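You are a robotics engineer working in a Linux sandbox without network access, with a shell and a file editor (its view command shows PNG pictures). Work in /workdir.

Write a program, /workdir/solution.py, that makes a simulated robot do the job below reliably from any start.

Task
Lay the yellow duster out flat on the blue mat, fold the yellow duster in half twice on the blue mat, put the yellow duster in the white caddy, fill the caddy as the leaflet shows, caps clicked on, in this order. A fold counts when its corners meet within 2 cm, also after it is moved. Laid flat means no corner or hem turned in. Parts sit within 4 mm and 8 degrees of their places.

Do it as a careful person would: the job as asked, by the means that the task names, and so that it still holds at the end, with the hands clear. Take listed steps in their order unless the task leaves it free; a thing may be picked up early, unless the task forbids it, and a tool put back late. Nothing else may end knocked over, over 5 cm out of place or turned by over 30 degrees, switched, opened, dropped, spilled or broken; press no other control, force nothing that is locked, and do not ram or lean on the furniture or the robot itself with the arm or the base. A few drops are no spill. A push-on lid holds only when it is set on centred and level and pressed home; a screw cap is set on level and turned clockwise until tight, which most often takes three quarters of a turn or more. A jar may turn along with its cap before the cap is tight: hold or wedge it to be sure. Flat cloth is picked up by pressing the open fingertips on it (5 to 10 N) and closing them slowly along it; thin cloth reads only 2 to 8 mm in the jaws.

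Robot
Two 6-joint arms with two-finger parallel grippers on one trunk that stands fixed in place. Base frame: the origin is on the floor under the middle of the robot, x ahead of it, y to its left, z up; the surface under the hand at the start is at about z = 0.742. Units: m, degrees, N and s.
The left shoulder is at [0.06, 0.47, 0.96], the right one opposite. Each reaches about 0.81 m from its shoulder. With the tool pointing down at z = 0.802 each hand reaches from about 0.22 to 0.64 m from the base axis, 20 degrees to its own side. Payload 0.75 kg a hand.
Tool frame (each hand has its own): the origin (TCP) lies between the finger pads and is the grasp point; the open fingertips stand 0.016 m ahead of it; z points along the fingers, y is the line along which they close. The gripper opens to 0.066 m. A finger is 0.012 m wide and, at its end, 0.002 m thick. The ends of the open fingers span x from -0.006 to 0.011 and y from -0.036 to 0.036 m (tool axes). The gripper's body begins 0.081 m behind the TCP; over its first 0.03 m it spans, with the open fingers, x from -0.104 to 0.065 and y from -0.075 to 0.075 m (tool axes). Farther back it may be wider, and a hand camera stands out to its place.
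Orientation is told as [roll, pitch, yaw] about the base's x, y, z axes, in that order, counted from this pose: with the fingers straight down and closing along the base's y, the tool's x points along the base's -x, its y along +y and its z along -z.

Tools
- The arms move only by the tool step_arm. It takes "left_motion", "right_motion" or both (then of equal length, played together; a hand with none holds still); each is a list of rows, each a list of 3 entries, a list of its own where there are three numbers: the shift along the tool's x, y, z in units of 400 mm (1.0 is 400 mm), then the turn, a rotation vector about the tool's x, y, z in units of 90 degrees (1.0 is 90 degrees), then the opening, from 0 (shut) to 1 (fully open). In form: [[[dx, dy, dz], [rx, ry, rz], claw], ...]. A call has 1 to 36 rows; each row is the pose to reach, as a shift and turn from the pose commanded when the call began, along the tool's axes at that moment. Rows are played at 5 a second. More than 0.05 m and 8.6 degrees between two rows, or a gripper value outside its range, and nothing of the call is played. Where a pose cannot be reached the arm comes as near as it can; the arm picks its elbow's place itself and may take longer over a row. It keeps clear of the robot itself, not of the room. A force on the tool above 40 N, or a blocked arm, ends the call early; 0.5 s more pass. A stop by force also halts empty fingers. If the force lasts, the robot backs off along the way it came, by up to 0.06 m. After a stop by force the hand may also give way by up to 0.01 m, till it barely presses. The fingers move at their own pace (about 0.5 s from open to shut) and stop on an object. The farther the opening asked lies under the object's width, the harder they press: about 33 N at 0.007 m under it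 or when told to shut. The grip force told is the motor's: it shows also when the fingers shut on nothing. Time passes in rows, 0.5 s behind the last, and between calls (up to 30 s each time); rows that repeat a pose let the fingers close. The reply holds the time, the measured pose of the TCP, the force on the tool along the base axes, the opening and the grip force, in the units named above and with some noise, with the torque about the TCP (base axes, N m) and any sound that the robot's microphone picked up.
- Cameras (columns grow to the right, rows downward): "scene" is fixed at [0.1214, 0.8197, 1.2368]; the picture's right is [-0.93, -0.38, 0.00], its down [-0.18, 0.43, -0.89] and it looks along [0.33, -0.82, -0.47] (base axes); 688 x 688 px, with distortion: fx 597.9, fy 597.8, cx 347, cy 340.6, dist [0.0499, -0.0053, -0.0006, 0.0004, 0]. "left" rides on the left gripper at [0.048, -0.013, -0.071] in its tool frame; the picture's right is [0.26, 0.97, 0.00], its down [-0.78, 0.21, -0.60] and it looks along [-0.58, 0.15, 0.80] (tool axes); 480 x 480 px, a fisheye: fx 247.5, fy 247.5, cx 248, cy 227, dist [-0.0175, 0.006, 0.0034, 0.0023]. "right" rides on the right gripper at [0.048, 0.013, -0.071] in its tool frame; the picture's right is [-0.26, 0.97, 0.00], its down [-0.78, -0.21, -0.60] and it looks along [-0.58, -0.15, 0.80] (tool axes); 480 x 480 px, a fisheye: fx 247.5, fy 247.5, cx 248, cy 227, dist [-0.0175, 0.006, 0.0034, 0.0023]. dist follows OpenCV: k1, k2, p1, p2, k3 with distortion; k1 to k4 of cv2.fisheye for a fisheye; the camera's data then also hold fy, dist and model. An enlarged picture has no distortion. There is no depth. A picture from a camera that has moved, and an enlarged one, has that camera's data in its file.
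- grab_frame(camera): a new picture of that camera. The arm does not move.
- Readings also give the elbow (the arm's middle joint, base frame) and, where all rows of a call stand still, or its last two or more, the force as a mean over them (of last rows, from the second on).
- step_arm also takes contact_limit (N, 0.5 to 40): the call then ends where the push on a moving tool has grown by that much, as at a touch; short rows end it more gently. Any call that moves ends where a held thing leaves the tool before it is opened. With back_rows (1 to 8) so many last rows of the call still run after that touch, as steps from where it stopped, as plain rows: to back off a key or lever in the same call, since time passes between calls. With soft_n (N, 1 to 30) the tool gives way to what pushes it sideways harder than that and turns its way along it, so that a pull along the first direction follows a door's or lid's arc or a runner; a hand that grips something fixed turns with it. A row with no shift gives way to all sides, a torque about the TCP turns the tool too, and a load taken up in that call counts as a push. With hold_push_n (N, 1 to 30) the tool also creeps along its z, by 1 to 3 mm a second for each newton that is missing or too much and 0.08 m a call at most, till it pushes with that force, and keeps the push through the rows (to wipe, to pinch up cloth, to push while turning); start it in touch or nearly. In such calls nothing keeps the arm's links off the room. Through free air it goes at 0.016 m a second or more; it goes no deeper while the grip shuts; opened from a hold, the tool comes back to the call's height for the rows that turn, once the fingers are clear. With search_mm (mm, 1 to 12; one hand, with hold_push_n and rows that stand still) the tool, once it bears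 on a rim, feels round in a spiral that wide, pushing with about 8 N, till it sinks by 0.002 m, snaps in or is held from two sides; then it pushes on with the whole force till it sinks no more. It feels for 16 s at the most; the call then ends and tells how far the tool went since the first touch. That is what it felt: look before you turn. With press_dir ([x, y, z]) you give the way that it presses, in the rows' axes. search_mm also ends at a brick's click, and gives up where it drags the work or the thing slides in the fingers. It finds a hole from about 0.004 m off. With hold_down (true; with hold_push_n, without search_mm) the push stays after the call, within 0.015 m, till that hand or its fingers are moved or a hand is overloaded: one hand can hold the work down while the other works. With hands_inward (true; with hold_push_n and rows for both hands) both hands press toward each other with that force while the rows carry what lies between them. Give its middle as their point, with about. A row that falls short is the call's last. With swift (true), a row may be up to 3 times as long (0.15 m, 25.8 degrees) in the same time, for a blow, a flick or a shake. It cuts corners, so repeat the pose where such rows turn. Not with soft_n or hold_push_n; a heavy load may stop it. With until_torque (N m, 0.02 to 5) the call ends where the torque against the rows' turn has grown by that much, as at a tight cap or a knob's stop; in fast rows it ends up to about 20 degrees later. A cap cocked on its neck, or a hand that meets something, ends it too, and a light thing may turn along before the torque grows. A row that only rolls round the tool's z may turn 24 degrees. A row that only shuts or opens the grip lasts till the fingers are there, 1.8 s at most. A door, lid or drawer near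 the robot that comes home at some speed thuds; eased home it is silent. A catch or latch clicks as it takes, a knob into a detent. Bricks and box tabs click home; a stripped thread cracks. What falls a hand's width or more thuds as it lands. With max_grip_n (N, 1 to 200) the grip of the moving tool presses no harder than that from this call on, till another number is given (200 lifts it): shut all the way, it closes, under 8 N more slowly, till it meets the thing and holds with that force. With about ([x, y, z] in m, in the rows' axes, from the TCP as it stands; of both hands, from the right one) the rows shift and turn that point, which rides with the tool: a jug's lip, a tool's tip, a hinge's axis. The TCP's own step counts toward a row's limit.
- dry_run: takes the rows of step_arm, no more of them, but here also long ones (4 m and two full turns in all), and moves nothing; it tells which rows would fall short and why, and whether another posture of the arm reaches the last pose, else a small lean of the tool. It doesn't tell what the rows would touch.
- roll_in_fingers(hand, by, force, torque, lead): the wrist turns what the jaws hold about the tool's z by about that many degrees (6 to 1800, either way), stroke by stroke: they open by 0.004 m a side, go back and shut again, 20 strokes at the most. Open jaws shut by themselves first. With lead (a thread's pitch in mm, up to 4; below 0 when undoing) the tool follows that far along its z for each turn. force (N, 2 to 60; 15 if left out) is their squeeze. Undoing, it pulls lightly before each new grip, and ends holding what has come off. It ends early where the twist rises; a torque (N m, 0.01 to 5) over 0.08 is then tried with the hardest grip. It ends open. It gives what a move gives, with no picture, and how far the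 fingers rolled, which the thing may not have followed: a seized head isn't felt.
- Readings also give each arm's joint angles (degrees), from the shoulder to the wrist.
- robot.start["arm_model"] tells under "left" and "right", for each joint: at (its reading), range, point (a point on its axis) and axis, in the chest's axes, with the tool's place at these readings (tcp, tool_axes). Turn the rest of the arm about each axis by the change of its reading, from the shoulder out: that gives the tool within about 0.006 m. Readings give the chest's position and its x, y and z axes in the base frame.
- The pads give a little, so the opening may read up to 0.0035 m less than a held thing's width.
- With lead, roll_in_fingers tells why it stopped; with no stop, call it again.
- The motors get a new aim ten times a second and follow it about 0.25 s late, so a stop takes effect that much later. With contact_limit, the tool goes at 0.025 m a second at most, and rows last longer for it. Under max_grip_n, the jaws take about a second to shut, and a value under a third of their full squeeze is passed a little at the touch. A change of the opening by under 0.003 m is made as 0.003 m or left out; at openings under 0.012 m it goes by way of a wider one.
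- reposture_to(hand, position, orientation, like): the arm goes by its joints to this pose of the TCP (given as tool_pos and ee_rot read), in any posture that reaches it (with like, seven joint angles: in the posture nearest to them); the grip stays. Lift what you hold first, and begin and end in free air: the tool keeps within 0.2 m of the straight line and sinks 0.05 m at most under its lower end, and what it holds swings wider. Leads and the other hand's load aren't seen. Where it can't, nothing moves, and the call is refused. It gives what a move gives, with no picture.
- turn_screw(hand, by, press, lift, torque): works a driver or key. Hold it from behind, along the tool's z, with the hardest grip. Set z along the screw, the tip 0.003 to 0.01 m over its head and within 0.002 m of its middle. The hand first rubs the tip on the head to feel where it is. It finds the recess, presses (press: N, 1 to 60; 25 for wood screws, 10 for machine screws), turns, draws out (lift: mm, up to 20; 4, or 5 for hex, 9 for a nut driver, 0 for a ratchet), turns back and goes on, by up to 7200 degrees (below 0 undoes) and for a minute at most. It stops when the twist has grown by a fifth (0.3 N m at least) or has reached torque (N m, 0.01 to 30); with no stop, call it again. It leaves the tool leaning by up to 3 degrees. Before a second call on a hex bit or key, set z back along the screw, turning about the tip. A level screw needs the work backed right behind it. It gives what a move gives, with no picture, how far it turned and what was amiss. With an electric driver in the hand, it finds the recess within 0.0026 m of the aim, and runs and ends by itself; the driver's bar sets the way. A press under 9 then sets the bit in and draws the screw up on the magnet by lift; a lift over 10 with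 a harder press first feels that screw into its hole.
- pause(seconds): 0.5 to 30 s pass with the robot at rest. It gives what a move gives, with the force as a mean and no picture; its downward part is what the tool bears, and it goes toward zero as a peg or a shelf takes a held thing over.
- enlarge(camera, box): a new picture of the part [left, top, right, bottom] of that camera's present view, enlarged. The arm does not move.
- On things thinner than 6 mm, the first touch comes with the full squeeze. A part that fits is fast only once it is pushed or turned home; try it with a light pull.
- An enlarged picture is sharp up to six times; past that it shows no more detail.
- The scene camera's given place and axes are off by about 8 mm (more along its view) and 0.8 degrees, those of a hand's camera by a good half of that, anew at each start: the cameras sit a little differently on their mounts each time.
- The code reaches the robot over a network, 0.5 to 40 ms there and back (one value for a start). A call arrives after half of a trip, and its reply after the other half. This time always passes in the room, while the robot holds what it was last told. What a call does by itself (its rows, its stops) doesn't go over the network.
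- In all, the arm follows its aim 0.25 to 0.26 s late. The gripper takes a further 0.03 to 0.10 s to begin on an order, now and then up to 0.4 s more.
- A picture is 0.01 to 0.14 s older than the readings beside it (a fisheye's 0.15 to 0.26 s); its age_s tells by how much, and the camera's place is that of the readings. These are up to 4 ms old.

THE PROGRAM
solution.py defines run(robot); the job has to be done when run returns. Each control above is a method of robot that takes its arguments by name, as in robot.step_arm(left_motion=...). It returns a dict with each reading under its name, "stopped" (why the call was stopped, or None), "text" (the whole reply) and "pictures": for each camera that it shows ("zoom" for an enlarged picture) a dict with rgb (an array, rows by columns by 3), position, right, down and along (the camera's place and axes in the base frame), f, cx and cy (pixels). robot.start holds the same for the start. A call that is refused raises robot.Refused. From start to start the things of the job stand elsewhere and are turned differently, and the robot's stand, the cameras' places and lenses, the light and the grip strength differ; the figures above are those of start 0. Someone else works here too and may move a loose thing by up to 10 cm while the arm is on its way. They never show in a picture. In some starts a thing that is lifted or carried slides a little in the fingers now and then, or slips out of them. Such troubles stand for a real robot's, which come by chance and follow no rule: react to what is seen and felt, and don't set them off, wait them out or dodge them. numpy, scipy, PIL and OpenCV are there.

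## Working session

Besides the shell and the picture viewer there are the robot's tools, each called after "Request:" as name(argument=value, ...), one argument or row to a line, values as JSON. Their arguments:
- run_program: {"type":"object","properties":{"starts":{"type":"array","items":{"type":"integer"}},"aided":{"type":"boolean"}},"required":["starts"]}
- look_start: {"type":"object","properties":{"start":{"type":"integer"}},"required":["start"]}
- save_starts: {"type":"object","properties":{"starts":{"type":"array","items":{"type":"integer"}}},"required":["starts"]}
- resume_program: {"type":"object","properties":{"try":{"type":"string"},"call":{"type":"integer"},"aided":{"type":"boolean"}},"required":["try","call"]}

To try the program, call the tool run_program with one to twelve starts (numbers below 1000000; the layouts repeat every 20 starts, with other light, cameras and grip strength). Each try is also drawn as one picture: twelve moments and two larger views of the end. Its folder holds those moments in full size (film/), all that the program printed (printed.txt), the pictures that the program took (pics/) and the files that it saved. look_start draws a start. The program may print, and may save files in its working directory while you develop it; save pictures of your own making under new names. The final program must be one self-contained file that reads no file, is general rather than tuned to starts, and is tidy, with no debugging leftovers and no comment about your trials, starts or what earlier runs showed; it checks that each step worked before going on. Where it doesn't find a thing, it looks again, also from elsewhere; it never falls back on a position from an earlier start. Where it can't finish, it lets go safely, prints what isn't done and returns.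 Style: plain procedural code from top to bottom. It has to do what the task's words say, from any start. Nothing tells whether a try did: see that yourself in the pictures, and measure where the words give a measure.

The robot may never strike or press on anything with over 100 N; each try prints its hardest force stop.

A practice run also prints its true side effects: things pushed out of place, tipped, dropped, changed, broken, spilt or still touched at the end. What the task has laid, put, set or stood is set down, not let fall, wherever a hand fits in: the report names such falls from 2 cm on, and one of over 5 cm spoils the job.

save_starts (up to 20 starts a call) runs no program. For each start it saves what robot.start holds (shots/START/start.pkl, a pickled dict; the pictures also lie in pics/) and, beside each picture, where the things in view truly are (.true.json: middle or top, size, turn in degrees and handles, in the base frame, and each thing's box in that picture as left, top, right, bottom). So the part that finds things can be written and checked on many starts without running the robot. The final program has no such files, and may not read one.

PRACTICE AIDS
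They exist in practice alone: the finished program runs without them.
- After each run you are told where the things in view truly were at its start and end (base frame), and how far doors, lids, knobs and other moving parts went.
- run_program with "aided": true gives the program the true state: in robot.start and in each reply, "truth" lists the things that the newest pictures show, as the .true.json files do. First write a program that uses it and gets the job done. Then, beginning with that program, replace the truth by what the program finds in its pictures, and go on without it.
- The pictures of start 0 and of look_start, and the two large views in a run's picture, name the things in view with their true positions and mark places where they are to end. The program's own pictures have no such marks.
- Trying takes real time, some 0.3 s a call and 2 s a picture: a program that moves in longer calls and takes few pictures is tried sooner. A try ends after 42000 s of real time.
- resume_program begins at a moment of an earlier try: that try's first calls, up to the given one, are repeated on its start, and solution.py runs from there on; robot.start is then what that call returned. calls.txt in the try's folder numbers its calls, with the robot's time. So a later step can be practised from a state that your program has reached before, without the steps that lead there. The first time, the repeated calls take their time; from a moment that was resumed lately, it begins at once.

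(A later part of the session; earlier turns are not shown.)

View /workdir/v/a.png

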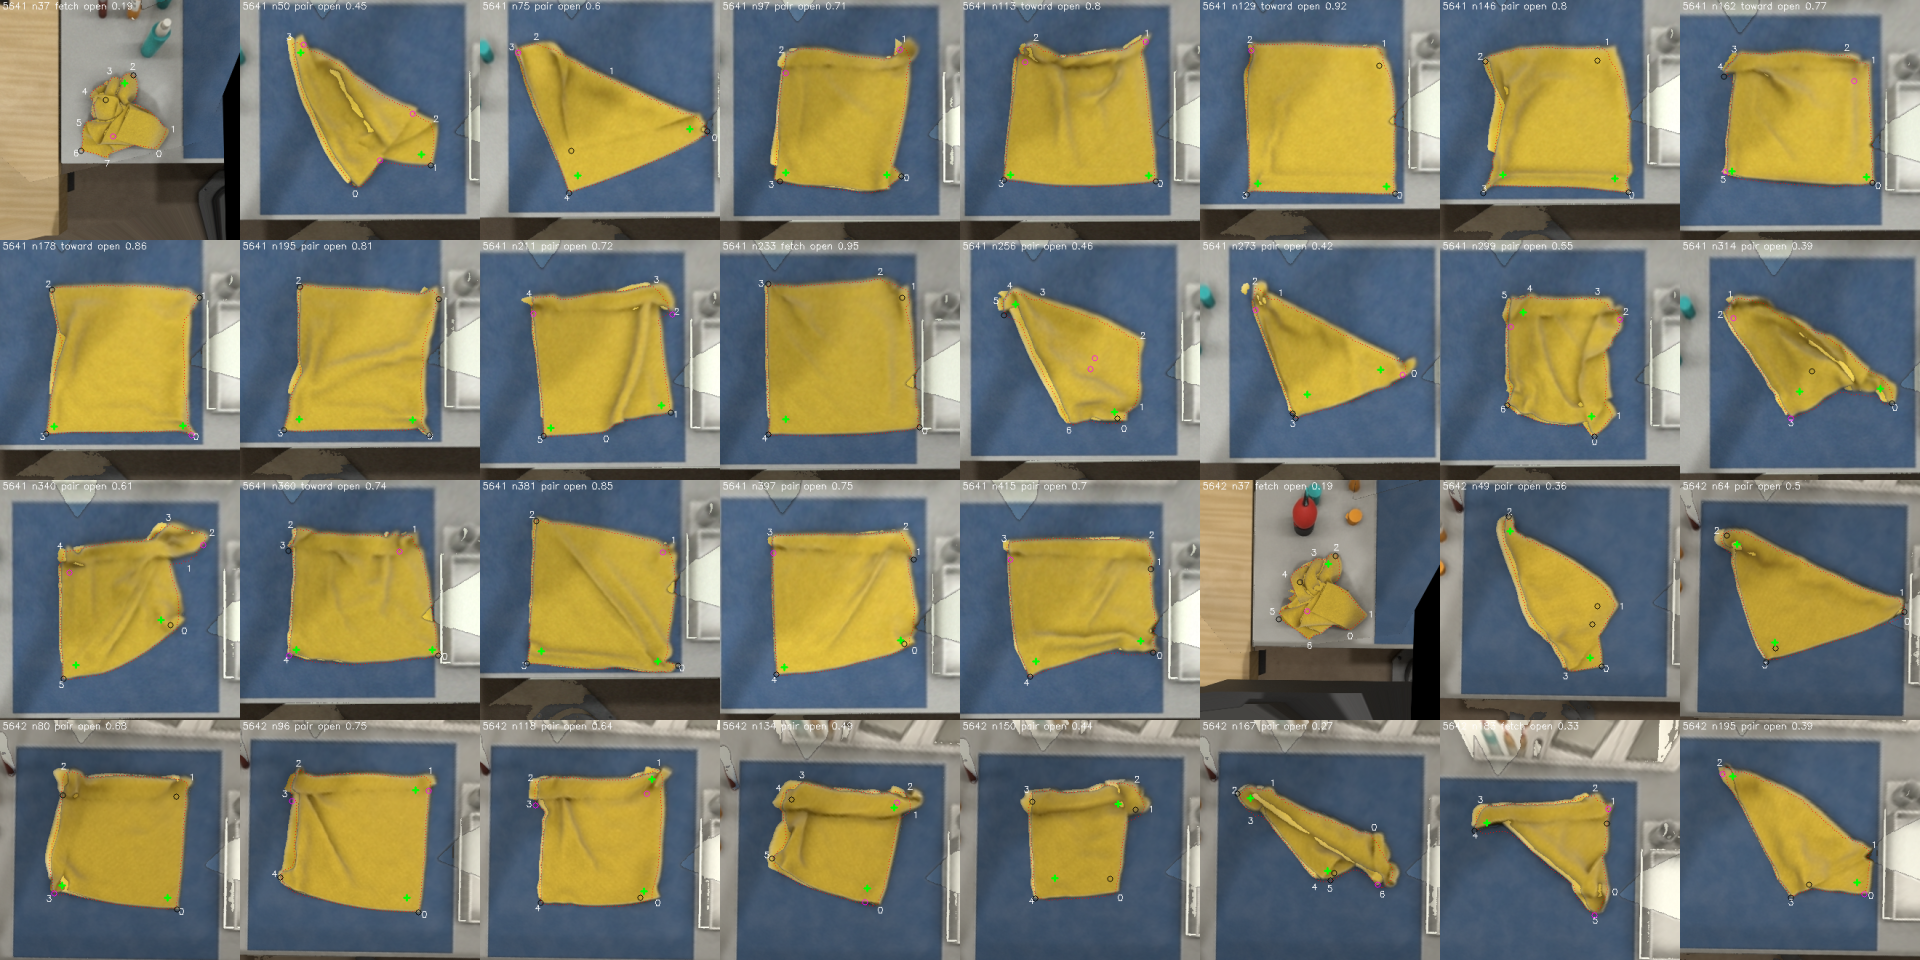

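```bash
cd /workdir; wc -l src/*.py; cat src/j_fold.py
```

```text
    31 src/a_head.py
   162 src/b_kin.py
   203 src/c_motion.py
   143 src/d_camera.py
   149 src/e_calib.py
   101 src/f_clear.py
   218 src/g_clothsee.py
   283 src/h_clothdo.py
   190 src/i_unfold.py
   421 src/j_fold.py
   278 src/k_partsee.py
   481 src/l_partdo.py
    33 src/m_main.py
  2693 total


# ---------------------------------------------------------------- folding the duster and putting it away

MARGIN = 0.008                           # how far the lower hem is laid bare for the second fold
SWEEP = 0.02                             # how far from its edge the folded duster is pinned to be taken up
LAYING = ((0.06, 1.04), (0.36, 0.82), (0.6, 0.5), (0.82, 0.24), (1, 0))      # share of the way, and of the hanging length that is still aloft


def tipped(R, toward, by):
    """Tool axes swung so that the fingers point more toward a direction of the plan."""
    return rotvec(np.radians(by) * np.cross(at_height(toward, 0), UP)) @ R


def pointing(hand, xy, height, R, toward, wish):
    """A pose with the shut fingertips at xy, swung toward a direction as nearly by the wished angle, and sideways as little, as reach and room allow."""
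    room, side = obstacles(), direction(angle_of(toward) + 90)
    swings = [(by, aside) for by in np.arange(-50, 51, 2.5) for aside in np.arange(-40, 41, 2.5)]
    for by, aside in sorted(swings, key=lambda swing: (swing[0] - wish) ** 2 + 2 * swing[1] ** 2):
        goal = tips_at(xy, MAT_Z + height, tipped(tipped(R, side, aside), toward, by), 0.0)
        if reachable(hand, *goal[:2], 0.004):
            body = fine_balls(*goal[:2], 0.012)
            if gap(body, room) > 0.005 and (body[:, 2] - body[:, 3])[body[:, 3] > 0].min() > MAT_Z + 0.004:
                return goal
    dbg('unreached', hand, np.round(xy, 3), height)  #DBG
    return holding(hand, xy, height, yaw_of(R))


def far_hand():
    """The hand that takes the far side of the strip for the second fold."""
    return "right" if S["mat"][1] < 0.035 else "left"


def fold_over(start, end, heading, slack, length):
    """Lift the held line, so that the cloth falls in half, and lay it down along a way: gently at first, lest a hem turn under."""
    (left, _), (right, _) = grip_of("left"), grip_of("right")
    middle, back, half = (left + right) / 2, unit(start - end), (norm(left - right) - slack) / 2 * direction(heading)
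    axes = {h: turn_z(wrap(heading - angle_of(left - right))) @ S["aim"][h][1] for h in HANDS}
    marks = [(middle, 0.1)] + [(xy, length + 0.022) for xy in (middle, (middle + start) / 2, start)]
    marks += [(start + t * (end - start), max(0.02, share * length)) for t, share in LAYING]
    inner = min(HANDS, key=lambda h: SIDE[h] * half[0])
    for _ in range(4):
        ways = {h: [pointing(h, xy + SIDE[h] * half, height, axes[h], back, 5) for xy, height in marks] for h in HANDS}
        if way_gap(ways) > 0.032:
            break
        axes[inner] = tipped(axes[inner], -SIDE[inner] * half, 4)
    move({h: way[:4] for h, way in ways.items()}, step=0.03, hold=2)
    peek('left', 'hang', 0.14)  #DBG
    if not still_held():
        return False
    move({h: way[4:] for h, way in ways.items()}, step=0.025, hold=1)
    peek('left', 'down', 0.14)  #DBG
    let_go(HANDS)
    return True


def first_fold(cloth):
    """Lift the duster by the middles of its sides and lay it down away from the robot, the lower half a little longer."""
    near, far = by_nearness(cloth["corners"])
    middles = {h: far[h] + (near[h] - far[h]) * 9 / 16 for h in HANDS}
    across = unit(middles["left"] - middles["right"])
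    middles = {h: edge_at(cloth, middles[h], -SIDE[h] * across) for h in HANDS}
    found = pair_poses({h: pinch_options(h, middles[h] - SIDE[h] * 0.013 * across, angle_of(across), 0.044, 20, -SIDE[h] * 90) for h in HANDS})
    snap(cloth, found and found[1], 'flat')  #DBG
    if not found or not pinch(found[1]):
        return False
    end = np.array([max(S["mat"][0] - MAT_HALF[0] + 0.025, 0.305) + 0.155, S["mat"][1] + np.clip(SIDE[far_hand()] * 0.06 - S["mat"][1], -0.03, 0.04)])
    return fold_over(end - [0.22, 0], end, 90, -0.002, 0.157)


def loose_corner(cloth, side):
    """The near corner, on a side, of the rectangle round the folded duster, and the two outward directions there."""
    near, far = by_nearness(cloth["box"])
    return near[side], np.array([unit(near[side] - far[side]), unit(near[side] - near[OTHER[side]])])


def extent(cloth, within=1.0):
    """The duster's depth and width, so far from its left and near sides."""
    corner, sides = loose_corner(cloth, "left")
    inside = (corner - cloth["outline"]) @ sides.T
    return np.ptp(inside[inside[:, 1] < within, 0]), np.ptp(inside[inside[:, 0] < within, 1])


def read_corner(hand, corner, sides, layers):
    """Look at the loose corners from close by.

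    Returns that of the uppermost layer or None, the corner of the angle that holds them all, and those that stand out under it."""
    for near in (corner, corner - 0.025 * sides[0]):
        view = look(hand, box_round(near - 0.016 * sides.sum(0), 0.055))
        at = at_height(near, ground_at(near - 0.03 * sides.sum(0)) + layers * LAYER + 0.002)
        top = top_corner(view, at, sides)
        DEV['log'][-1]['view'].update(tag='ply%d' % layers, at=at, sides=sides, top=top, lower=[])  #DBG
        if top is not None:
            outer, rim = outer_corners(view, at - layers * LAYER / 2 * UP, sides)
            lower = [point for point in outer if norm(point - top) > 0.007]
            DEV['log'][-1]['view'].update(lower=lower + [rim])  #DBG
            dbg('read', hand[0], (top * 1000).round().tolist(), 'rim', ((rim - top) * 1000).round().tolist(), [((p - top) * 1000).round().tolist() for p in lower])  #DBG
            return top, rim, sorted(lower, key=lambda point: -point @ sides[0])
    return None, None, []


def go_over_corners(corners):
    """Take hands over loose corners, from where they see them and can stroke them. Returns their poses, or None."""
    inward = {hand: -unit(sides.sum(0)) for hand, (_, sides) in corners.items()}
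    found = pair_poses({h: corner_options(h, corners[h][0], inward[h], 0.026, STROKING, 3, angle_of(inward[h]), [0.03 * inward[h]]) for h in corners})
    hovers = found and {hand: raised((*goal[:2], JAW), 0.06) for hand, goal in found[1].items()}
    if hovers:
        travel({hand: hovers.get(hand, rest_pose(hand)) for hand in HANDS}, hold=1)
    return hovers


def stroke_from(hovers, spots, slides, layers):
    """Go down from where the hands hover, stroke the duster from spots on by so much, and go back."""
    goals = {}
    for hand, spot in spots.items():
        p, R, _ = hovers[hand]
        goals[hand] = tips_at(spot, (p + R @ TIP)[2] - 0.06 + layers * LAYER, R, STROKING)
    move({hand: [raised(goal, 0.04), raised(goal, 0.012)] for hand, goal in goals.items()}, step=0.025)
    stroke(goals, slides)
    move({hand: [goal, hovers[hand]] for hand, goal in lifted_off(goals, 0.03).items()}, step=0.025, hold=1)


def even_out(cloth):
    """Stroke the corners of the strip's upper layer onto those of the lower one. Returns the middle between them, or None."""
    corners, short = {hand: loose_corner(cloth, hand) for hand in HANDS}, max(0.0, 2 * (extent(cloth)[0] - 0.18))
    hovers = go_over_corners({hand: (corner - short * sides[0], sides) for hand, (corner, sides) in corners.items()})
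    below, open_hands = {}, list(HANDS)
    for attempt in range(6 if hovers else 0):
        spots, slides = {}, {}
        for hand in list(open_hands):
            corner, sides = corners[hand]
            top, _, lower = read_corner(hand, corner - (attempt == 0) * short * sides[0], sides, 2)
            if attempt == 0 and lower:
                below[hand] = lower[0]
            if top is not None and hand in below:
                slide = below[hand] + [-0.001 + 0.001 * SIDE[hand], -0.0065 + 0.0015 * SIDE[hand]] - top
                if norm(slide) < 0.0045 + 0.0007 * attempt:
                    open_hands.remove(hand)
                else:
                    spots[hand], slides[hand] = top - (0.016, 0.016, 0.026)[attempt % 3] * sides.sum(0), at_most(slide, 0.04)
        tcloth('even%d' % attempt)  #DBG
        if not open_hands:
            return (below["left"] + below["right"]) / 2
        if len(below) < 2 or attempt == 5:
            break
        if spots:
            stroke_from(hovers, spots, slides, 2)
    return None


def hem_at(view, near, inward, z):
    """Where the duster begins, at a height, on the line through a point. Seen at a flat angle it looks pale."""
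    line, (h, s, _) = near + np.arange(-0.02, 0.02, 0.00025)[:, None] * inward, hsv(view)
    seen = sample(((h > 25) & (h < 90) & (s > 0.2)).astype(np.float32), project(view, np.c_[line, np.full(len(line), z)])[None])[0]
    return line[np.cumsum(0.4 - seen).argmax()]


def margin_at(hand, near, inward):
    """Look at the hem about a point. Returns where the duster begins, and how far its lower layer lies bare there."""
    view = look(hand, box_round(near + 0.01 * inward, 0.045))
    hem = hem_at(view, near, inward, MAT_Z + 0.001)
    edges = edges_at(view, at_height(hem + 0.005 * inward, MAT_Z + 0.004), -inward)
    DEV['log'][-1]['view'].update(tag='hem', at=at_height(hem, MAT_Z), sides=np.array([-inward, direction(angle_of(inward) + 90)]), top=edges[0][0] if edges else None, lower=[hem])  #DBG
    return hem, max(0.0, (edges[0][0] - hem) @ inward) if edges else 0.0


def press_on_margin(hand, goal, inward):
    """Bring the heels of the leaning fingertips to bear on the bare margin, by sight. Returns the pose that did it."""
    for attempt in range(4):
        press_down({hand: goal}, 7)
        p, R = pose(hand)
        heels = [p + R @ [HEEL, side * (goal[2] / 2 - 0.004), TIP[2]] for side in (-1, 1)]
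        view = look(hand, box_round(heels[0] / 2 + heels[1] / 2, 0.035))
        lack = MARGIN - np.mean([(heel[:2] - hem_at(view, heel[:2], inward, heel[2])) @ inward for heel in heels])
        DEV['log'][-1]['view'].update(tag='heel', heels=heels, hems=[hem_at(view, heel[:2], inward, heel[2]) for heel in heels])  #DBG
        dbg('heel', round((MARGIN - lack) * 1000, 1), 'z', round((heels[0][2] - MAT_Z) * 1000, 1))  #DBG
        if -0.002 < lack < 0.0018 or attempt == 3:
            break
        goal = slid(goal, at_most(0.6 * lack * inward, 0.005))
        move({hand: [lifted_off({hand: goal}, 0.012)[hand], raised(goal, 0.025), raised(goal, 0.011)]}, step=0.015)
    move(shifted([hand], {hand: 0.005 * inward}))
    return goal


def press_anew(hand, goal):
    """Lift the fingertips off, and bring them to bear at a pose close by."""
    move({hand: [(pose(hand)[0] - 0.016 * goal[1][:, 2],), raised(goal, 0.025), raised(goal, 0.011)]}, step=0.015)
    press_down({hand: goal}, 7)


def nip_hems(hand, goal, inward):
    """Pinch the margin; where the pads miss the upper hem, leave the ridge standing and pinch it farther in. Returns the last pose."""
    nip({hand: goal})
    for _ in range(2):
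        if width(hand) > 0.0027:
            break
        dbg('REBITE'); peek(hand, 'single', 0.035)  #DBG
        goal = slid(goal, (0.008 if has_cloth(hand) else 0.003) * inward)
        move(lifted_off({hand: (*goal[:2], 0.0)}, 0.006), step=0.01)
        set_jaws({hand: 0.014})
        press_anew(hand, goal)
        nip({hand: goal})
    return goal


def nip_crease(hand, goal, inward):
    """Pinch the crease; where that takes one layer alone, or none, press it flat and set out for a pinch a little farther out, or in."""
    nip({hand: goal})
    if width(hand) > 0.004:
        return goal
    goal = slid(goal, (0.004 if has_cloth(hand) else -0.004) * inward)
    dbg('REGRIP')  #DBG
    set_jaws({hand: goal[2]}, rows=3)
    press_anew(hand, goal)
    return goal


def second_fold(cloth, hem):
    """Lift the strip by its middle and lay it down toward the caddy.

    At the open side a margin of the lower hem is laid bare: the fingertips pinch that, and the pads take the upper hem with it."""
    far, outer, inner = by_nearness(cloth["corners"])[1], far_hand(), OTHER[far_hand()]
    inward = -loose_corner(cloth, "left")[1][0]
    hem, crease = edge_at(cloth, hem, inward), edge_at(cloth, (far["left"] + far["right"]) / 2 + [0, S["crease aside"]], -inward)

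    def poses():
        ridge = angle_of(inward)
        found = pair_poses({inner: pinch_options(inner, hem + 0.0108 * inward, ridge, 0.044, 20, ridge, tilts=(42, 45)),
                            outer: pinch_options(outer, crease - 0.004 * inward, ridge, 0.044, 20, ridge, tilts=[12])}, 0.04)
        return found and found[1]

    goals = poses()
    snap(cloth, goals, 'strip')  #DBG
    if not goals:
        return False
    travel({inner: raised(goals[inner], 0.05), outer: raised(slid(goals[outer], [0.01, SIDE[outer] * 0.17]), 0.13)}, hold=1)
    for attempt in range(4):
        hem, bare = margin_at(inner, hem, inward)
        dbg('hem', hem.round(4), crease.round(4), 'bare', round(bare * 1000))  #DBG
        if bare > 0.022:
            return False
        goals, lack = poses() or goals, MARGIN - bare
        if abs(lack) < 0.0021 or attempt == 3:
            break
        pushing = {inner: raised(slid(goals[inner], (bare + 0.0062) * inward), 2 * LAYER)}
        approach(pushing)
        stroke(pushing, {inner: (lack + 0.0025 * np.sign(lack)) * inward})
        move({inner: [lifted_off(pushing, 0.02)[inner], raised(goals[inner], 0.05)]}, step=0.025, hold=1)
    move({outer: [raised(slid(goals[outer], [0.01, SIDE[outer] * 0.06]), 0.06), raised(goals[outer], 0.05)]})
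    approach(goals)
    press_down({outer: goals[outer]}, 7)
    goals[inner] = nip_hems(inner, press_on_margin(inner, goals[inner], inward), inward)
    peek(inner, 'nipped', 0.035)  #DBG
    if width(inner) > 0.0027:
        goals[outer] = nip_crease(outer, goals[outer], inward)
    if width(inner) <= 0.0027 or not take_up(goals) or not 0.0026 < width(inner) < 0.008:     # it does not hold both hems
        let_go(HANDS)
        return False
    peek(inner, 'lifted', 0.059)  #DBG
    x = (grip_of("left")[0] + grip_of("right")[0])[0] / 2
    end = np.array([x, max(S["mat"][1] - MAT_HALF[1] + 0.035, -0.1) if outer == "right" else 0.0])
    reach = np.sqrt(0.72 ** 2 - (grip_of("right")[0][0] - S["shoulder"]["right"][0]) ** 2) + S["shoulder"]["right"][1]
    return fold_over(np.array([x, min(end[1] + 0.23, reach)]), end, 90 + SIDE[inner] * 90, -0.003, 0.137)


def learn_skew(cloth):
    """A second fold that runs askew deepens the loose end. See which half stands out there, and shift the next pinch against it."""
    excess, (near, far) = extent(cloth, 0.06)[0] - 0.161, by_nearness(cloth["box"])
    sides = np.array([unit(far["left"] - near["left"]), unit(far["left"] - far["right"])])
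    if 0.005 < excess < 0.035 and go_over_corners({"left": (far["left"], sides)}):
        top, rim, _ = read_corner("left", far["left"], sides, 4)
        if top is not None:
            S["crease aside"] += 0.33 * excess * (1 if sides[0] @ (rim - top) > 0.45 * excess else -1)
        dbg('SKEW', round(excess * 1000), top is not None and round(sides[0] @ (rim - top) * 1000), round(S["crease aside"] * 1000, 1))  #DBG


def pat_down(hover, tip, outward):
    """Come down aslant on the uppermost corner's tip, so that it lies flat if it stood up, and go back."""
    goal = tips_at(tip - 0.005 * outward, ground_at(tip) + 4 * LAYER + 0.001, hover[1], STROKING)
    move({"left": [raised(slid(goal, -back * outward), height) for back, height in ((0.024, 0.04), (0.02, 0.018), (0.002, 0.005))]}, step=0.02)
    move({"left": pressed("left", goal, 4)}, step=0.008, hold=1)
    move({"left": [lifted_off({"left": goal}, 0.03)["left"], hover]}, step=0.025, hold=1)


def square_up(cloth):
    """Pat the four loose corners down. Tells whether they meet."""
    corner, sides = loose_corner(cloth, "left")
    hovers = go_over_corners({"left": (corner, sides)})
    top, rim, _ = read_corner("left", corner, sides, 4) if hovers else (None, None, [])
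    if top is None or norm(rim - top) > 0.025:
        return False
    pat_down(hovers["left"], top, unit(sides.sum(0)))
    top, rim, _ = read_corner("left", corner, sides, 4)
    return top is not None and np.all(sides @ (rim - top) < [0.0135, 0.012])


def sweep_axes(hand, points, inward):
    """The most upright tool axes, closing along inward, that reach all the points; or None."""
    for skew in (0, 7.5, 15, 22.5):
        heading = bearing(hand, points[0]) + wrap(angle_of(inward) + 90 - bearing(hand, points[0]), 180)
        heading += skew * np.sign(wrap(bearing(hand, points[0]) - heading))
        tilt = least_tilt(hand, points, heading, 45, 0.006, 7.5) or least_tilt(hand, points, heading, 45, 0.006)
        if tilt is not None:
            return facing(heading, tilt)
    return None


def sweep_up(hand, edge, inward, R, thick):
    """Pin all four layers with one fingertip, and with the other sweep their edge up against it. Tells whether cloth is held."""
    pin = edge + SWEEP * inward
    along = R[:2, 1] * np.sign(R[:2, 1] @ inward)

    def bearing_pose(opening):
        roll = np.degrees(np.arcsin(thick / max(opening, 3.5 * thick)))
        height = ground_at(edge) + 0.0055 * np.sqrt(1 - R[2, 2] ** 2) - 0.001 + min(thick, opening / 3.5) / 2
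        return tips_at(pin - along * max(opening, 0.006) / 2, height, tipped(R, along, roll), opening)

    first = bearing_pose(SWEEP + 0.008)
    approach({hand: first})
    if not press_down({hand: first}, 8):
        return False
    rows = [slid(bearing_pose(opening), 0.004 * min(1, (k + 1) / 3) * inward) for k, opening in enumerate(np.linspace(first[2], 0.006, 7)[1:])]
    follow({hand: [pressed(hand, row, 8) for row in rows]}, max_grip_n=CLOTH_GRIP)
    set_jaws({hand: 0.0}, hold=1, max_grip_n=CLOTH_GRIP)
    move({hand: tips_at(pin + 0.004 * inward, MAT_Z + 0.03, R, 0.0)}, step=0.015, hold=1)
    peek(hand, 'swept')  #DBG
    return has_cloth(hand)


def put_away(cloth, aside, thick):
    """Take the folded duster up by its right side, so far from the middle of that, and draw it over the caddy's wall into the tray."""
    near, far = by_nearness(cloth["box"])
    centre, inward = cloth["box"].mean(0) + aside * unit(far["right"] - near["right"]), unit(near["left"] - near["right"])
    edge = edge_at(cloth, centre, inward)
    pin, R = edge + SWEEP * inward, sweep_axes("right", [at_height(edge + 0.01 * inward, MAT_Z + z) for z in (0.01, 0.05)], inward)
    snap(cloth, [edge], 'packet')  #DBG
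    if R is None or not sweep_up("right", edge, inward, R, thick):
        let_go(["right"])
        return False
    back = direction(S["caddy"][2] + 90)
    R, last = turn_z(wrap(angle_of(back) - angle_of(inward))) @ R, S["caddy"][:2] + ((pin - centre) @ inward - 0.004) * back + aside * direction(S["caddy"][2])
    marks = [(pin - 0.04 * inward, 0.05), (last + 0.17 * back, 0.07), (last + 0.07 * back, 0.07), (last + 0.012 * back, 0.045), (last, 0.02)]
    way = [pointing("right", xy, height, R, back, 0) for xy, height in marks if (pin - xy) @ back > 0.03]
    move({"right": way}, step=0.02)
    peek('right', 'in', 0.14)  #DBG
    held = has_cloth("right")
    let_go(["right"], 0.03)
    return held


def packet_meets(cloth):
    """Look at the loose corners in the tray from outside them. Tells whether they still meet."""
    corner, sides = loose_corner(cloth, "left")
    for heading in (-45, -30, -15, 0):
        goal = tips_at(corner - 0.012 * sides.sum(0), FLOOR_Z + 0.085, facing(heading), JAW)
        if reachable("right", *goal[:2]):
            break
    travel({"right": goal, "left": rest_pose("left")}, hold=1)
    top, rim, _ = read_corner("right", corner, sides, 4)
    return top is not None and norm(rim - top) < 0.014


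def measures(cloth, least, most, within=1.0):
    """Tells whether the duster's depth and width lie between two pairs of values. A layer that is off, seen or not, changes them."""
    dbg('SIZE', [round(x * 1000) for x in extent(cloth, within)], round(cloth['share'], 3))  #DBG
    return np.all(np.less(least, extent(cloth, within)) & np.less(extent(cloth, within), most))


def is_packet(cloth, deepest=0.175):
    return cloth["share"] < 0.3 and measures(cloth, (0.154, 0.154), (deepest, 0.172), 0.06)


def fold_twice(cloth):
    """Fold the flat duster in half, and in half again. Returns what is then seen of it, and whether its corners meet."""
    mark('FLAT', cloth)  #DBG
    folded, cloth = first_fold(cloth), find_cloth(work_centre())
    mark('FOLD1', cloth)  #DBG
    if not folded or not measures(cloth, (0.169, 0.3), (0.205, 0.34)):
        return cloth, False
    hem, cloth = even_out(cloth), find_cloth(work_centre())
    mark('ALIGNED', cloth)  #DBG
    if hem is None or not measures(cloth, (0.156, 0.3), (0.169, 0.335)):
        return cloth, False
    folded, cloth = second_fold(cloth, hem), find_cloth(work_centre())
    mark('FOLD2', cloth)  #DBG
    if folded and cloth["share"] < 0.31:
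        learn_skew(cloth)
    if not folded or not is_packet(cloth, 0.178):
        return cloth, False
    square, cloth = square_up(cloth), find_cloth(cloth["centre"])
    mark('EVEN2', cloth)  #DBG
    return cloth, square and is_packet(cloth)


def into_tray(cloth):
    """Put the folded duster in the caddy. Returns what is then seen of it, and whether it lies in the tray with its corners together."""
    find_caddy()
    for aside, layers in ((0.005, 4), (0.012, 2), (-0.004, 2)):
        carried = put_away(cloth, aside, layers * LAYER)
        cloth = find_cloth(S["caddy"][:2] if carried else cloth["centre"], 0.2)
        mark('TRAY' if carried else 'NOPUT', cloth)  #DBG
        if not is_packet(cloth):
            break
        reach = np.abs((cloth["outline"] - S["caddy"][:2]) @ turn_z(S["caddy"][2])[:2, :2]).max()
        dbg('reach', round(reach * 1000))  #DBG
        if reach < TRAY_HALF + 0.004:
            return cloth, packet_meets(cloth)
        if not on_mat(cloth["corners"]):
            break
    return cloth, False


def stow_duster(cloth):
    """Lay the duster out, fold it and put it in the caddy. Where a check fails, open it out again and begin anew."""
    toward, done = unit([1, -0.35]), False
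    while not done:
        cloth, done = fold_twice(lay_flat(cloth, toward))
        if done:
            cloth, done = into_tray(cloth)
        toward = direction(135 if cloth["share"] < 0.4 else 180)
        dbg('VERDICT', done)  #DBG
```

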